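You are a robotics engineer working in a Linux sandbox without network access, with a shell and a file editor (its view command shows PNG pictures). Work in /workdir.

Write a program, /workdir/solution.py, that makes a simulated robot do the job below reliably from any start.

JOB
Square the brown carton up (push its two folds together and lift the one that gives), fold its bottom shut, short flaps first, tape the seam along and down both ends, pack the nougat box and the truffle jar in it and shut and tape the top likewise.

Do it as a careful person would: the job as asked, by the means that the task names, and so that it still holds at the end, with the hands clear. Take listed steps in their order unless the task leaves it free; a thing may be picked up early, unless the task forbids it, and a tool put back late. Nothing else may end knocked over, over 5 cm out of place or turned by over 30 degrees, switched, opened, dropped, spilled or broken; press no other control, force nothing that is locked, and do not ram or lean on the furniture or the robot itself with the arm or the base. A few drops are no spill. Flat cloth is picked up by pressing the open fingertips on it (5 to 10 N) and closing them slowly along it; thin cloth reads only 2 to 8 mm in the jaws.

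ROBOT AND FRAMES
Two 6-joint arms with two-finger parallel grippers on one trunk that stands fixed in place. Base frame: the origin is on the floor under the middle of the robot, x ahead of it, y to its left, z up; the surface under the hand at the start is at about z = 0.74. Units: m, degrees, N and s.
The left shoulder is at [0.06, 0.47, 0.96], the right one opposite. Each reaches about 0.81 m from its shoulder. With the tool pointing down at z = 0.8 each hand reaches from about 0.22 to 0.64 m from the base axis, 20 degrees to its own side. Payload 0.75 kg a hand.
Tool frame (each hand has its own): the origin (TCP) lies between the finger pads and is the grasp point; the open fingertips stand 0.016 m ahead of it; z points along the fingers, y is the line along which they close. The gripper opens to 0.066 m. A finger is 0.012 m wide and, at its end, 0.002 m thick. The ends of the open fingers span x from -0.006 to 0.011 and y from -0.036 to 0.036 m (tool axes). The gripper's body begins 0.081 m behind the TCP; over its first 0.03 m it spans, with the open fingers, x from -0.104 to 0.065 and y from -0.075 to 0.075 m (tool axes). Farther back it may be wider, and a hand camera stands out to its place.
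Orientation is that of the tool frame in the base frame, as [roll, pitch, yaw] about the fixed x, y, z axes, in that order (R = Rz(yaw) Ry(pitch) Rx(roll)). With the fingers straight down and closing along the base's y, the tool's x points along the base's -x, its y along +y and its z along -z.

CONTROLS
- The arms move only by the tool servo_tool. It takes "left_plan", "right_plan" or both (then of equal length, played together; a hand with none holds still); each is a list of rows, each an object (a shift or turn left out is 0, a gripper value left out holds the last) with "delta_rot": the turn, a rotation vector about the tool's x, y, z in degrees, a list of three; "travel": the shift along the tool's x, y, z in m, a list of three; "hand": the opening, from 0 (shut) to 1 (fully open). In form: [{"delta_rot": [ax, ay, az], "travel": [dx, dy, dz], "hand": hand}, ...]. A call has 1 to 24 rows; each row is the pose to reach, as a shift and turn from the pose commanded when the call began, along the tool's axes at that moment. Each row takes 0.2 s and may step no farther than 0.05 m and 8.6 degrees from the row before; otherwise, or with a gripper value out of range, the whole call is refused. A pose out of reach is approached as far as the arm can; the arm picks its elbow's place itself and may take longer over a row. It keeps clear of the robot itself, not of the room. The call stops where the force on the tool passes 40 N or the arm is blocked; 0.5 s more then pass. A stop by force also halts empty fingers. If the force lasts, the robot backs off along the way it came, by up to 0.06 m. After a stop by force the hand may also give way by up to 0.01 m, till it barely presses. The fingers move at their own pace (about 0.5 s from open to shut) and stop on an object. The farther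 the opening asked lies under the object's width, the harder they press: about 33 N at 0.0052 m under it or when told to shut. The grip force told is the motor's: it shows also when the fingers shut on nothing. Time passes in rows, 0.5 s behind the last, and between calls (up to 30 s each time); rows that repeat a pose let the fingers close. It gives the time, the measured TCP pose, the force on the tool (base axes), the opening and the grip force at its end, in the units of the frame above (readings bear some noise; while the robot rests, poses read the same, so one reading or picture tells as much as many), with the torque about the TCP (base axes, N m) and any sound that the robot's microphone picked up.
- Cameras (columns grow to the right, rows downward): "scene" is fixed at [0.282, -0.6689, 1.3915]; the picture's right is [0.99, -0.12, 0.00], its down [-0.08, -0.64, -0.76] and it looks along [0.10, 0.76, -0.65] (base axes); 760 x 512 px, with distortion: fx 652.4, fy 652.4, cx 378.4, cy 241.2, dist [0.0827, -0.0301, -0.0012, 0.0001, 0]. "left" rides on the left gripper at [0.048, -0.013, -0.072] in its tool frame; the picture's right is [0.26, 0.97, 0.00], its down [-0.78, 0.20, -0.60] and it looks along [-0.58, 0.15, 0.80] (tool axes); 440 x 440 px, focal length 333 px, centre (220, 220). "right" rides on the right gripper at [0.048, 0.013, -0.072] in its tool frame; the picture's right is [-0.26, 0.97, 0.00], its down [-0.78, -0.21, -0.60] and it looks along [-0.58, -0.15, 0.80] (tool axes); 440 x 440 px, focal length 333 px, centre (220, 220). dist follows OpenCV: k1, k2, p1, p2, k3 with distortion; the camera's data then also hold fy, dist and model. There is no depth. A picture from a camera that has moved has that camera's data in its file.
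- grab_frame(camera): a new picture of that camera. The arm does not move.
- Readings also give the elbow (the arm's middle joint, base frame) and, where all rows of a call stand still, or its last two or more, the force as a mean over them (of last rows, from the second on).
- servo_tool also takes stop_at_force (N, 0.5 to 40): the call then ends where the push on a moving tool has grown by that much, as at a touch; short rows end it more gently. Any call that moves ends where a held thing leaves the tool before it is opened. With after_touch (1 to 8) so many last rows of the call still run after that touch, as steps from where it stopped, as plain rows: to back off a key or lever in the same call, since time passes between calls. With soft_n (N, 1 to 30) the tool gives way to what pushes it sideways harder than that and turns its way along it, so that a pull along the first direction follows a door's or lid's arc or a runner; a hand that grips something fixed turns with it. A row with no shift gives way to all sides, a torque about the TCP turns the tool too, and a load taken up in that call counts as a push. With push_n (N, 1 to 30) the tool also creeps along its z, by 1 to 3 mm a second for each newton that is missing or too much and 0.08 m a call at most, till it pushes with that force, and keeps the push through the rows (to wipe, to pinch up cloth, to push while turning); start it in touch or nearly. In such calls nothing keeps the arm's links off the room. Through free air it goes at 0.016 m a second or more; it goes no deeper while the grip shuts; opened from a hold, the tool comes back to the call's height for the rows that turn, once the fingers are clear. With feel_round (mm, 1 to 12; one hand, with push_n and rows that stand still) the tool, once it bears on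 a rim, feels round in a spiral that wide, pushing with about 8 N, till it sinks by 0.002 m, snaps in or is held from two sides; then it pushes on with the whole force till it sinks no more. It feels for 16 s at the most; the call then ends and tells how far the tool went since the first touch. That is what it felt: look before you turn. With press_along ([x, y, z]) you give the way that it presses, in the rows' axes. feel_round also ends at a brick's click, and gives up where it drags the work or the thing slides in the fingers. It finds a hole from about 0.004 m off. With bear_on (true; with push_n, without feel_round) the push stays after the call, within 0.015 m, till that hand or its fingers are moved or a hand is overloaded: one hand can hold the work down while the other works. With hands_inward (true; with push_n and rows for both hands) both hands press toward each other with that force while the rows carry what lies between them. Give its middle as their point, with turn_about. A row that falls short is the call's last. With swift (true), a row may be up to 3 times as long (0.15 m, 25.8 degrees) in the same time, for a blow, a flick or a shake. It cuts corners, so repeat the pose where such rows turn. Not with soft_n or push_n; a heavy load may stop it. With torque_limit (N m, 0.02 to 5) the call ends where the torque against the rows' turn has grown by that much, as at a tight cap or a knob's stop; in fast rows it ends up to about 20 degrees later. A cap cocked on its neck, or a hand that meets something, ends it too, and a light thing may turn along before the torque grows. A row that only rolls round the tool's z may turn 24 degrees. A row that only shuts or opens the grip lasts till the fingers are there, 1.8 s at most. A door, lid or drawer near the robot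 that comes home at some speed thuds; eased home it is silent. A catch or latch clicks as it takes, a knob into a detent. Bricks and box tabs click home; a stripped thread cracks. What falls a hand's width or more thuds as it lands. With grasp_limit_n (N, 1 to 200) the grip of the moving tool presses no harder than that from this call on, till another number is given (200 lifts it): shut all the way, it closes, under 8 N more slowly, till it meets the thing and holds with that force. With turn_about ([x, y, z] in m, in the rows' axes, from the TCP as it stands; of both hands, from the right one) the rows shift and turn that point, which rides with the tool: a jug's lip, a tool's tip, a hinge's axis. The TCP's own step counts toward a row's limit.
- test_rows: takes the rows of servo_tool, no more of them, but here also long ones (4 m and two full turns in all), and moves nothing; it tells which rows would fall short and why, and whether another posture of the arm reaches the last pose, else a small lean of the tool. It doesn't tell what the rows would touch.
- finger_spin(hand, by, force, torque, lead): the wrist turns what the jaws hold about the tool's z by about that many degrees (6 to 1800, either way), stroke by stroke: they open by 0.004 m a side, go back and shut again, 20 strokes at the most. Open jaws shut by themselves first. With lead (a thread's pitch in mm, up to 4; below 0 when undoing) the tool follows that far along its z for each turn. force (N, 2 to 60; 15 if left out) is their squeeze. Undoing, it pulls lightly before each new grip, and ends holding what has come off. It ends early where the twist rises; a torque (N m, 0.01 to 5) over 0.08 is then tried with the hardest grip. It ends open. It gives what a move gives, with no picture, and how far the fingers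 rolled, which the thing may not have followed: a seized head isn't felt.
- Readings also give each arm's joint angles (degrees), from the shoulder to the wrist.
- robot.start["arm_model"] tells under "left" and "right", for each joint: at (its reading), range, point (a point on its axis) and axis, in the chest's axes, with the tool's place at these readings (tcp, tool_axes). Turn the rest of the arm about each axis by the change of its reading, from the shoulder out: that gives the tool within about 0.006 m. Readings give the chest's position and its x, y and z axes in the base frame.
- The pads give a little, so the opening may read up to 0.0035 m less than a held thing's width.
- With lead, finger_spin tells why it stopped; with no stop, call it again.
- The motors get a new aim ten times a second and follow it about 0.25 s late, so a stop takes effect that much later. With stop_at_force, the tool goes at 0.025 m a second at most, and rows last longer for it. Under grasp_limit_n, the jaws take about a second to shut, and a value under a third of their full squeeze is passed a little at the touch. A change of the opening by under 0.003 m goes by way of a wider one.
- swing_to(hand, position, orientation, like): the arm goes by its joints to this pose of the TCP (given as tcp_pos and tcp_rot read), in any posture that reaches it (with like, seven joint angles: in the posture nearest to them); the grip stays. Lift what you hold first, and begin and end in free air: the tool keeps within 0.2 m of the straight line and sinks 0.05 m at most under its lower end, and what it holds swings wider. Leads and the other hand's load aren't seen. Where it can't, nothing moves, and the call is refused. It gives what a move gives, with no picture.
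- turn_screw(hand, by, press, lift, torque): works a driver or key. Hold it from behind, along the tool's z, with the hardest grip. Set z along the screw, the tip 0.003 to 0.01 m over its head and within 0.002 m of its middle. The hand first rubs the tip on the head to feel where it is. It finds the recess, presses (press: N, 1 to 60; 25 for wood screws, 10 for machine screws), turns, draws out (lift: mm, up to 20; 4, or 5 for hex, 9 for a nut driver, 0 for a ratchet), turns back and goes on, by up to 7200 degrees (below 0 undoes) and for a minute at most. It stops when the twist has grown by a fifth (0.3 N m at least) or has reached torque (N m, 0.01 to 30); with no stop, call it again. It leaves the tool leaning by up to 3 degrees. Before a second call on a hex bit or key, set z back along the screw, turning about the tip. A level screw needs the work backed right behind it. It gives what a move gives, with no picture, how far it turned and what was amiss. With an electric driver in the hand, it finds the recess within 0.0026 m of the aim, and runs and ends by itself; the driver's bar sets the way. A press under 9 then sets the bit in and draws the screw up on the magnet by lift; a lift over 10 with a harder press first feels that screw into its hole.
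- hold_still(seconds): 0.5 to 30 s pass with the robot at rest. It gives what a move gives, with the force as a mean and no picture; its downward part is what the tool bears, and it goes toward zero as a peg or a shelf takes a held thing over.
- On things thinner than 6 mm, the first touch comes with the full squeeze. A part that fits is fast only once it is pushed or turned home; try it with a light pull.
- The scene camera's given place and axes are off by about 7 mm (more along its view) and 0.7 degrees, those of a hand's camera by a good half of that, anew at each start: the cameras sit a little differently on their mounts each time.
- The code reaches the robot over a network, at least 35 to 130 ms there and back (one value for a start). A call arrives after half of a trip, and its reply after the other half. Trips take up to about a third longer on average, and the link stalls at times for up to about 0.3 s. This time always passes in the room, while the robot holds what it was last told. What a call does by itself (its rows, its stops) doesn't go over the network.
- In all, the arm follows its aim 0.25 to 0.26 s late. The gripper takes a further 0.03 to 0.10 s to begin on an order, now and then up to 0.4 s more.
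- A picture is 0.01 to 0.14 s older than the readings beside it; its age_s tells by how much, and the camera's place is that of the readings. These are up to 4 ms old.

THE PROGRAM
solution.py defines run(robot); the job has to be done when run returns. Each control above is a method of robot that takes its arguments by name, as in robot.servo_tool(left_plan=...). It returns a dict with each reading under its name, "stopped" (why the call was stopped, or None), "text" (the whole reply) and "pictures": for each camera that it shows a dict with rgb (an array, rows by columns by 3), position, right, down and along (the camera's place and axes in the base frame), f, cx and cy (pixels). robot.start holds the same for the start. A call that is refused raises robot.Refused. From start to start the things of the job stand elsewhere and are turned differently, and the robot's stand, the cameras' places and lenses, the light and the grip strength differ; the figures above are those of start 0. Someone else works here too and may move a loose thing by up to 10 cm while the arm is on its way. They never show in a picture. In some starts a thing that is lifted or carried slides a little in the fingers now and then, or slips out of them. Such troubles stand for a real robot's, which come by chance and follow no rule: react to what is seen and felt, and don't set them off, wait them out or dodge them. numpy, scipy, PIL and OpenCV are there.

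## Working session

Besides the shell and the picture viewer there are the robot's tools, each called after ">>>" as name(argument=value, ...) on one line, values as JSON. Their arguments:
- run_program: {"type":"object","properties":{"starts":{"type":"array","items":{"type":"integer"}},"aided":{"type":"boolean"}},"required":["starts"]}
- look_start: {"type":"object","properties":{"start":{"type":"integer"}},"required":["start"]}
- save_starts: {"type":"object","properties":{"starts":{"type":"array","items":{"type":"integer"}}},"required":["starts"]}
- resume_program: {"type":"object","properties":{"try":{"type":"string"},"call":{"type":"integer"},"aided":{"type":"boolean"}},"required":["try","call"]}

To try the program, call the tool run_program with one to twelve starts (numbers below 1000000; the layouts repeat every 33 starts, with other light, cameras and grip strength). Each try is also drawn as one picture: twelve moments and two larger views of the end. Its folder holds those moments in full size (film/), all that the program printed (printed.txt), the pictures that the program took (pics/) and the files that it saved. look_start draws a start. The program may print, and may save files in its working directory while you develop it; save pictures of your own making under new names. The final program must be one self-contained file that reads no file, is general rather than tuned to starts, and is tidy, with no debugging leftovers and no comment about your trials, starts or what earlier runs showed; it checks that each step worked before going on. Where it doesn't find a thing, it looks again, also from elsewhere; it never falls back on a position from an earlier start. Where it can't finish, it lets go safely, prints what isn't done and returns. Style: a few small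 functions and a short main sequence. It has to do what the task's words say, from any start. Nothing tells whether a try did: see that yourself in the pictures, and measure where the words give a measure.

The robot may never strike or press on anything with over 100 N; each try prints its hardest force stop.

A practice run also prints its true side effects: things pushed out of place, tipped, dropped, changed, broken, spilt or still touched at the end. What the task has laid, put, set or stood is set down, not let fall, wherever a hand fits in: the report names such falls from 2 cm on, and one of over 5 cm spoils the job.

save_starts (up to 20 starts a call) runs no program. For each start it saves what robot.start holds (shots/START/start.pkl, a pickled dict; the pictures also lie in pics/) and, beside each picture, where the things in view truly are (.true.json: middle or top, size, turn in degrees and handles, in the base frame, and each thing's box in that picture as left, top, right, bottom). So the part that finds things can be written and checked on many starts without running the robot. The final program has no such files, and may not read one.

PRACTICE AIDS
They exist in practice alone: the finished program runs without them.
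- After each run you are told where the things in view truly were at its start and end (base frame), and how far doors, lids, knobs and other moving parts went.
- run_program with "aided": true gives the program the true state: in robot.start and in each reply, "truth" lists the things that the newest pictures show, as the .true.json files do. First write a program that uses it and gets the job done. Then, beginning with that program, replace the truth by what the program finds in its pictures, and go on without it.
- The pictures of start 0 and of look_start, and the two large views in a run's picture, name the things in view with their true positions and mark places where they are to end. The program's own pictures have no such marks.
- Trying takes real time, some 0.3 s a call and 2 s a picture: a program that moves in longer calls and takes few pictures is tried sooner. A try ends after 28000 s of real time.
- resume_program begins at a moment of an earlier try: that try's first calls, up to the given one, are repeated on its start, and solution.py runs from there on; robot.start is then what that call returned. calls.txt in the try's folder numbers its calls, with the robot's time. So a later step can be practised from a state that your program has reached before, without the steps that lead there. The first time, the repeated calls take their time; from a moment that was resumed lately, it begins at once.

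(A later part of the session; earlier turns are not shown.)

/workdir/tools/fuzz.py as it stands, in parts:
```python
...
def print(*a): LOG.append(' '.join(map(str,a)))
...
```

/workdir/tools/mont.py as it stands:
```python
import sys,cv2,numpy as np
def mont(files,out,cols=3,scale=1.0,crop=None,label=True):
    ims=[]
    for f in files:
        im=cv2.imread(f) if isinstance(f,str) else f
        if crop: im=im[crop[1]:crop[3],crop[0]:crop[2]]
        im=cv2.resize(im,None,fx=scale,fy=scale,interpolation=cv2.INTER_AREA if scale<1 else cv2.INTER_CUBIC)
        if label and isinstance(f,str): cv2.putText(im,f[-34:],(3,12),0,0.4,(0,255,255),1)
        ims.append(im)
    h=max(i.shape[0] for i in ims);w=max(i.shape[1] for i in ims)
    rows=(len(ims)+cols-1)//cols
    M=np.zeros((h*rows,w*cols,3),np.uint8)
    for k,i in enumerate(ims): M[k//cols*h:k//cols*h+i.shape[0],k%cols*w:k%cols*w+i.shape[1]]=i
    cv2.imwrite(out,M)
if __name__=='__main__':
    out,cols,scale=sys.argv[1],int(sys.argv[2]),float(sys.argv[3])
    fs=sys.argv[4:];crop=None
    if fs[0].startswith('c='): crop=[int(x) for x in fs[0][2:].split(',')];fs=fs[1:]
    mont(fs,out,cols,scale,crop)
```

View /workdir/view/proof093.jpg

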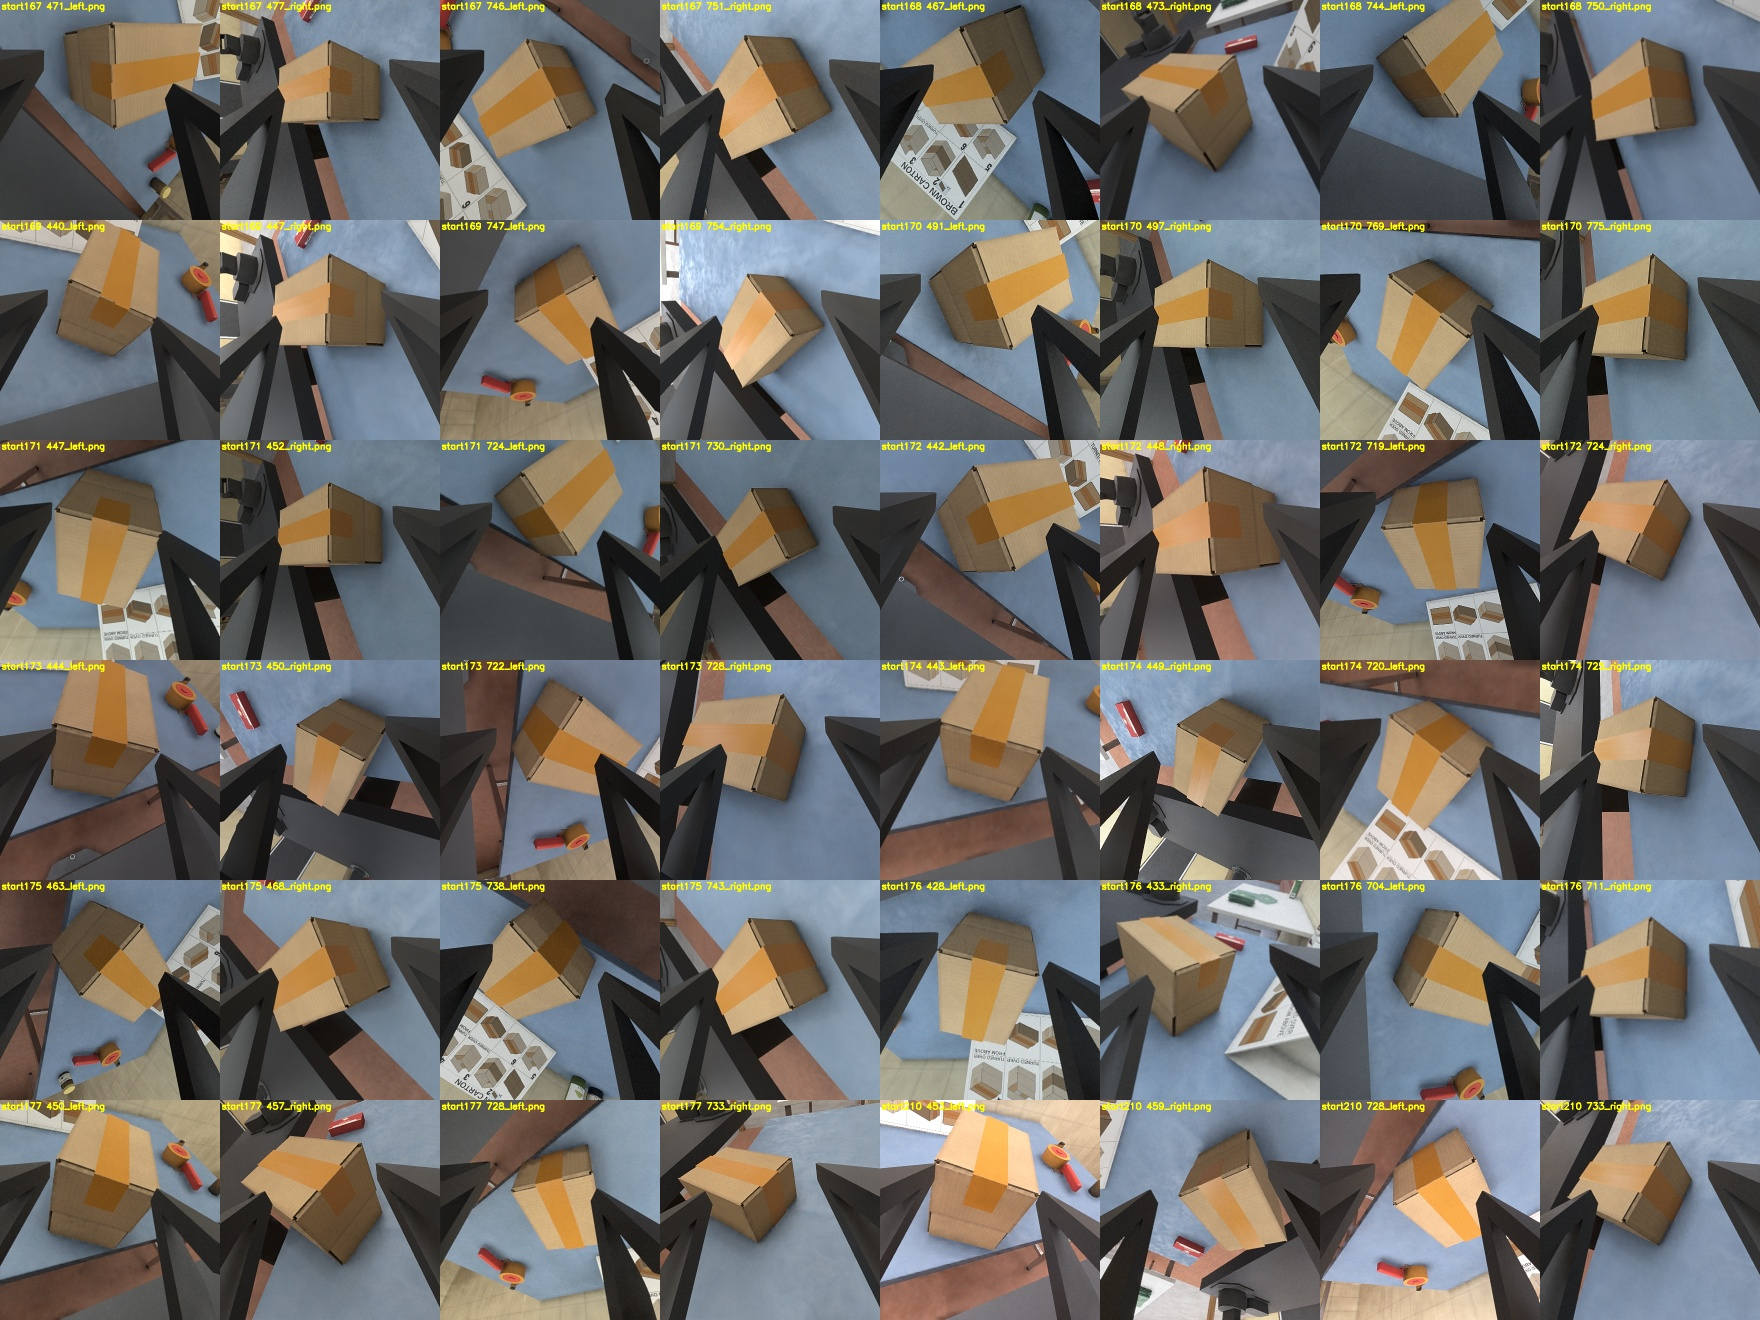

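View /workdir/view/in093.jpg

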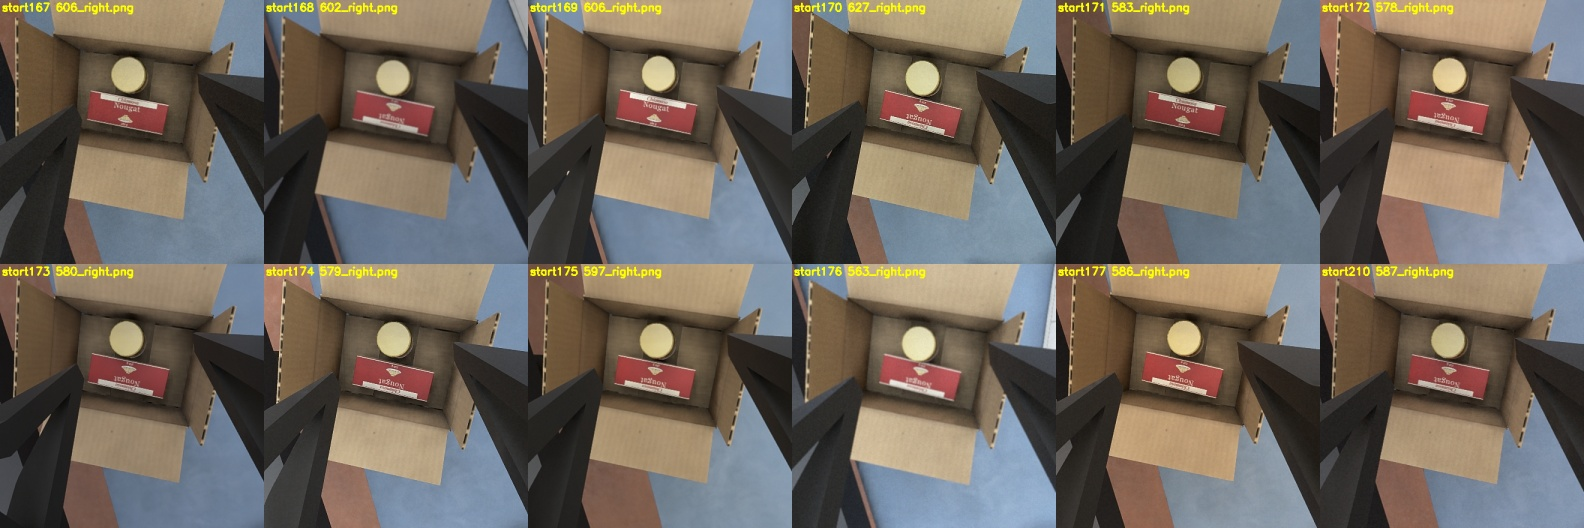

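```bash
cd /workdir && sed -n 196,216p runs/093_start170/calls.txt | tr '\n' ';'; cat > solution.py <<'E'
def run(robot):
    print(robot.start["text"])
    for c in ("scene", "left", "right"):
        robot.grab_frame(camera=c)
E
```

```text
196 402.2 s hold_still;197 402.4 s grab_frame;198 402.5 s grab_frame;199 407.9 s servo_tool;200 412.6 s servo_tool;201 413.7 s hold_still;202 413.9 s grab_frame;203 414.0 s grab_frame;204 416.1 s servo_tool;205 418.6 s servo_tool;206 419.7 s servo_tool;207 422.0 s servo_tool;208 424.9 s servo_tool;209 426.8 s servo_tool;210 429.9 s servo_tool;211 431.8 s servo_tool;212 432.6 s swing_to;213 433.5 s swing_to;214 434.6 s servo_tool;215 437.0 s servo_tool;216 438.1 s servo_tool;
```

>>> resume_program(try="093_start170", call=209)

```text
start 170: the program ran to its end; ended at 427 s after 3 calls; force stops 0; side effects: none; picture: runs/094_start170/film.png
truly, at the start (base frame, m): brown carton middle [0.366, 0.045, 0.742], turned -56.0 degrees; nougat box middle [0.52, 0.377, 0.757], turned -58.0 degrees; brown carton inside top [0.329, 0.021, 0.813], turned -56.0 degrees; truffle jar middle [0.31, -0.167, 0.776], turned -112.0 degrees; brown carton back bottom flap middle [0.372, -0.119, 0.751], turned to 0.0 degrees (shut 90.0, open 0.0); brown carton front bottom flap middle [0.294, -0.003, 0.742], turned to 0.0 degrees (shut 90.0, open 0.0); brown carton back wall middle [0.444, -0.071, 0.751], turned to 178.0 degrees (shut 90.0, open 0.0); brown carton left bottom flap middle [0.28, 0.025, 0.748], turned to 0.0 degrees (shut 90.0, open 0.0); brown carton left wall middle [0.349, 0.07, 0.748], turned to 2.0 degrees (shut 90.0, open 0.0); brown carton back top flap middle [0.515, -0.023, 0.751], turned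 to 0.0 degrees (shut 90.0, open 0.0); brown carton front top flap middle [0.437, 0.093, 0.742], turned to 0.0 degrees (shut 90.0, open 0.0); brown carton left top flap middle [0.417, 0.116, 0.748], turned to 0.0 degrees (shut 90.0, open 0.0); red tape gun middle [0.51, -0.329, 0.769], turned 21.0 degrees
truly, at the end (base frame, m): brown carton middle [0.376, 0.023, 0.742], turned -85.0 degrees; nougat box middle [0.515, 0.386, 0.757], turned 179.0 degrees; truffle jar middle [0.326, -0.515, 0.776], turned 112.0 degrees; brown carton left wall middle [0.373, 0.053, 0.748], turned to 2.0 degrees (shut 90.0, open 0.0); brown carton left top flap middle [0.455, 0.06, 0.748], turned to 0.0 degrees (shut 90.0, open 0.0); brown carton back wall middle [0.389, -0.117, 0.751], turned to 178.0 degrees (shut 90.0, open 0.0); brown carton left bottom flap middle [0.291, 0.045, 0.748], turned to -0.5 degrees (shut 90.0, open 0.0); brown carton back bottom flap middle [0.303, -0.125, 0.75], turned to 0.1 degrees (shut 90.0, open 0.0); brown carton front top flap middle [0.462, 0.031, 0.742], turned to 0.0 degrees (shut 90.0, open 0.0); brown carton front bottom flap middle [0.29, 0.014, 0.742], turned to 0.6 degrees (shut 90.0, open 0.0); brown carton back top flap middle [0.475, -0.109, 0.75], turned to 0.1 degrees (shut 90.0, open 0.0); red tape gun middle [0.539, -0.447, 0.769], turned -19.0 degrees; leaflet middle [0.784, 0.066, 0.873], turned -91.0 degrees
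truly, parts that move: brown carton back bottom flap turns from 90 (shut) to 0 (open) degrees: 0 at the start, 0 to 0.1 on the way, 0.1 at the end; brown carton front bottom flap turns from 90 (shut) to 0 (open) degrees: 0 at the start, 0 to 0.6 on the way, 0.6 at the end; brown carton back wall turns from 90 (shut) to 0 (open) degrees: 178 at the start, 178 to 178 on the way, 178 at the end; brown carton left bottom flap turns from 90 (shut) to 0 (open) degrees: 0 at the start, -0.5 to 0 on the way, -0.5 at the end; brown carton left wall turns from 90 (shut) to 0 (open) degrees: 2 at the start, 2 to 2 on the way, 2 at the end; brown carton back top flap turns from 90 (shut) to 0 (open) degrees: 0 at the start, 0 to 0.1 on the way, 0.1 at the end; brown carton front top flap turns from 90 (shut) to 0 (open) degrees: 0 at the start, 0 to 0 on the way, 0 at the end; brown carton left top flap turns from 90 (shut) to 0 (open) degrees: 0 at the start, 0 to 0 on the way, 0 at the end
t: 426.8
left_tcp_pos: [0.3925, 0.145, 0.7678]
left_tcp_rot: [-138.8, -0.6, -174.1]
left_contact_force: [1.1, -1.0, 2.5]
left_wrist_torque: [0.16, -0.14, 0.06]
left_finger_gap: 0.0
left_gripper_force: 23.0
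left_joint angles: [31.2, 34.4, 0.0, 114.2, 83.7, 32.3, -37.3]
left_elbow: [0.2469, 0.3572, 1.1738]
right_tcp_pos: [0.3709, -0.1709, 0.8499]
right_tcp_rot: [142.6, -2.7, -179.6]
right_contact_force: [3.4, 1.7, -5.6]
right_wrist_torque: [-0.07, -0.04, 0.05]
right_finger_gap: 0.0
right_gripper_force: 19.7
right_joint angles: [29.1, 19.4, 0.0, 116.3, 56.2, 41.5, -13.2]
right_elbow: [0.1959, -0.394, 1.223]
left joints allow a turn about the tool's z of: [130.0, -210.0]
right joints allow a turn about the tool's z of: [180.0, -160.0]
chest position: [0.0001, -0.0001, 0.96]
chest axes: [[1.0, 0.0, 0.0], [0.0, 1.0, 0.0], [0.0, 0.0, 1.0]]
```

```bash
cd /workdir && cp final_v8.py solution.py && d=$(ls -d runs/09*_start170 | tail -1) && ls $d/pics/*.png && python3 tools/mont.py view/a.jpg 3 1 $(ls $d/pics/*.png | tail -3)
```

```text
runs/094_start170/pics/248_scene.png
runs/094_start170/pics/249_left.png
runs/094_start170/pics/250_right.png
```

View /workdir/view/a.jpg

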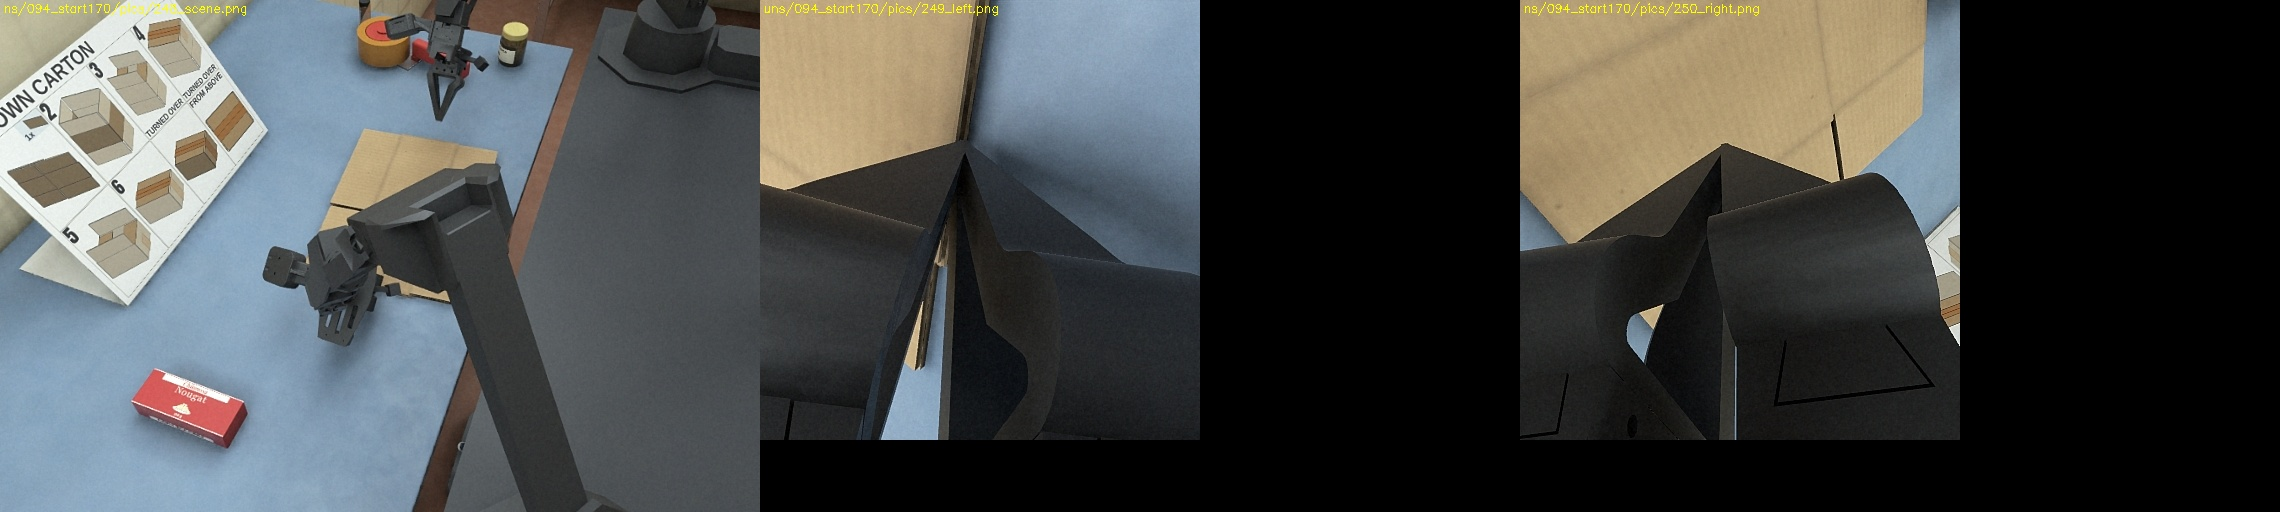

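```bash
cd /workdir && cat > solution.py <<'E'
def run(robot):
    print(robot.start["text"])
    for c in ("scene", "left", "right"):
        robot.grab_frame(camera=c)
E
```

```text
(no output)
```

>>> resume_program(try="093_start170", call=207)

```text
start 170: the program ran to its end; ended at 423 s after 3 calls; force stops 0; side effects: order is still touched; order back is still touched; order left is still touched; picture: runs/095_start170/film.png
truly, at the start (base frame, m): brown carton middle [0.366, 0.045, 0.742], turned -56.0 degrees; nougat box middle [0.52, 0.377, 0.757], turned -58.0 degrees; brown carton inside top [0.329, 0.021, 0.813], turned -56.0 degrees; truffle jar middle [0.31, -0.167, 0.776], turned -112.0 degrees; brown carton back bottom flap middle [0.372, -0.119, 0.751], turned to 0.0 degrees (shut 90.0, open 0.0); brown carton front bottom flap middle [0.294, -0.003, 0.742], turned to 0.0 degrees (shut 90.0, open 0.0); brown carton back wall middle [0.444, -0.071, 0.751], turned to 178.0 degrees (shut 90.0, open 0.0); brown carton left bottom flap middle [0.28, 0.025, 0.748], turned to 0.0 degrees (shut 90.0, open 0.0); brown carton left wall middle [0.349, 0.07, 0.748], turned to 2.0 degrees (shut 90.0, open 0.0); brown carton back top flap middle [0.515, -0.023, 0.751], turned to 0.0 degrees (shut 90.0, open 0.0); brown carton front top flap middle [0.437, 0.093, 0.742], turned to 0.0 degrees (shut 90.0, open 0.0); brown carton left top flap middle [0.417, 0.116, 0.748], turned to 0.0 degrees (shut 90.0, open 0.0); red tape gun middle [0.51, -0.329, 0.769], turned 21.0 degrees
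truly, at the end (base frame, m): brown carton middle [0.383, 0.045, 0.743], turned -90.0 degrees; nougat box middle [0.515, 0.386, 0.757], turned 179.0 degrees; truffle jar middle [0.326, -0.515, 0.776], turned 112.0 degrees; brown carton left wall middle [0.383, 0.075, 0.75], turned to 2.0 degrees (shut 90.0, open 0.0); brown carton right wall middle [0.383, -0.126, 0.744], turned to 2.0 degrees (shut 90.0, open 0.0); brown carton back wall middle [0.383, -0.095, 0.751], turned to 178.0 degrees (shut 90.0, open 0.0); brown carton left bottom flap middle [0.301, 0.075, 0.75], turned to 0.0 degrees (shut 90.0, open 0.0); brown carton left top flap middle [0.466, 0.075, 0.75], turned to 0.0 degrees (shut 90.0, open 0.0); brown carton front bottom flap middle [0.297, 0.045, 0.743], turned to 0.0 degrees (shut 90.0, open 0.0); brown carton back bottom flap middle [0.297, -0.095, 0.751], turned to 0.0 degrees (shut 90.0, open 0.0); brown carton front top flap middle [0.47, 0.044, 0.743], turned to 0.0 degrees (shut 90.0, open 0.0); brown carton back top flap middle [0.47, -0.095, 0.751], turned to 0.0 degrees (shut 90.0, open 0.0); red tape gun middle [0.539, -0.447, 0.769], turned -19.0 degrees; leaflet middle [0.784, 0.066, 0.873], turned -91.0 degrees
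truly, parts that move: brown carton back bottom flap turns from 90 (shut) to 0 (open) degrees: 0 at the start, 0 to 0 on the way, 0 at the end; brown carton front bottom flap turns from 90 (shut) to 0 (open) degrees: 0 at the start, 0 to 0 on the way, 0 at the end; brown carton back wall turns from 90 (shut) to 0 (open) degrees: 178 at the start, 178 to 178 on the way, 178 at the end; brown carton left bottom flap turns from 90 (shut) to 0 (open) degrees: 0 at the start, 0 to 0 on the way, 0 at the end; brown carton left wall turns from 90 (shut) to 0 (open) degrees: 2 at the start, 2 to 2 on the way, 2 at the end; brown carton back top flap turns from 90 (shut) to 0 (open) degrees: 0 at the start, 0 to 0 on the way, 0 at the end; brown carton front top flap turns from 90 (shut) to 0 (open) degrees: 0 at the start, 0 to 0 on the way, 0 at the end; brown carton left top flap turns from 90 (shut) to 0 (open) degrees: 0 at the start, 0 to 0 on the way, 0 at the end
t: 422.0
left_tcp_pos: [0.3965, 0.1599, 0.7674]
left_tcp_rot: [-146.5, -0.7, -173.1]
left_contact_force: [-0.2, 14.7, -5.2]
left_wrist_torque: [0.11, 0.14, -0.15]
left_finger_gap: 0.0
left_gripper_force: 23.0
left_joint angles: [31.6, 32.6, 0.0, 112.8, 65.8, 28.8, -19.0]
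left_elbow: [0.2399, 0.3592, 1.1808]
right_tcp_pos: [0.3783, -0.2025, 0.7634]
right_tcp_rot: [150.1, -2.4, 178.5]
right_contact_force: [-0.7, -15.4, -6.4]
right_wrist_torque: [-0.14, 0.07, 0.02]
right_finger_gap: 0.0
right_gripper_force: 19.7
right_joint angles: [27.4, 30.3, 0.0, 117.2, 57.4, 32.7, -20.0]
right_elbow: [0.2399, -0.377, 1.189]
left joints allow a turn about the tool's z of: [150.0, -190.0]
right joints allow a turn about the tool's z of: [190.0, -150.0]
chest position: [0.0001, -0.0001, 0.96]
chest axes: [[1.0, 0.0, 0.0], [0.0, 1.0, 0.0], [0.0, 0.0, 1.0]]
```

```bash
cd /workdir && cp final_v8.py solution.py && d=$(ls -d runs/09*_start170 | tail -1) && ls $d/pics/*.png && python3 tools/mont.py view/a.jpg 2 1 $(ls $d/pics/*.png | tail -2)
```

```text
runs/095_start170/pics/246_scene.png
runs/095_start170/pics/247_left.png
runs/095_start170/pics/248_right.png
```

View /workdir/view/a.jpg

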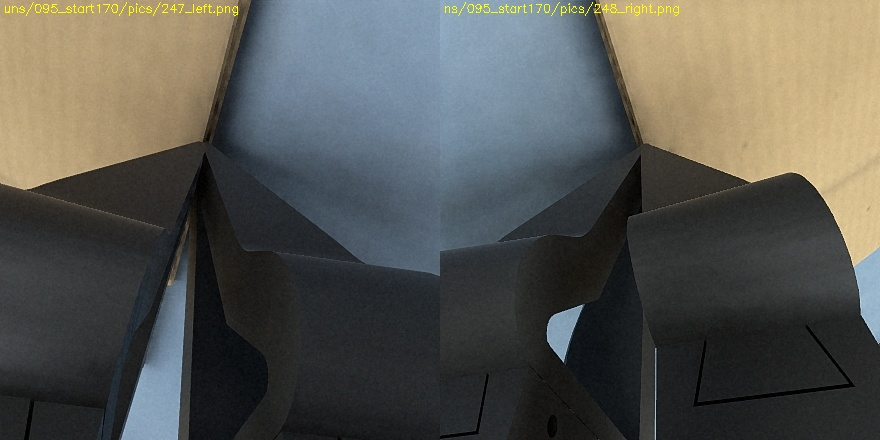

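```bash
cd /workdir && cp final_v8.py solution.py && cat part/*.py | cmp - solution.py && echo same
```

```text
same
```

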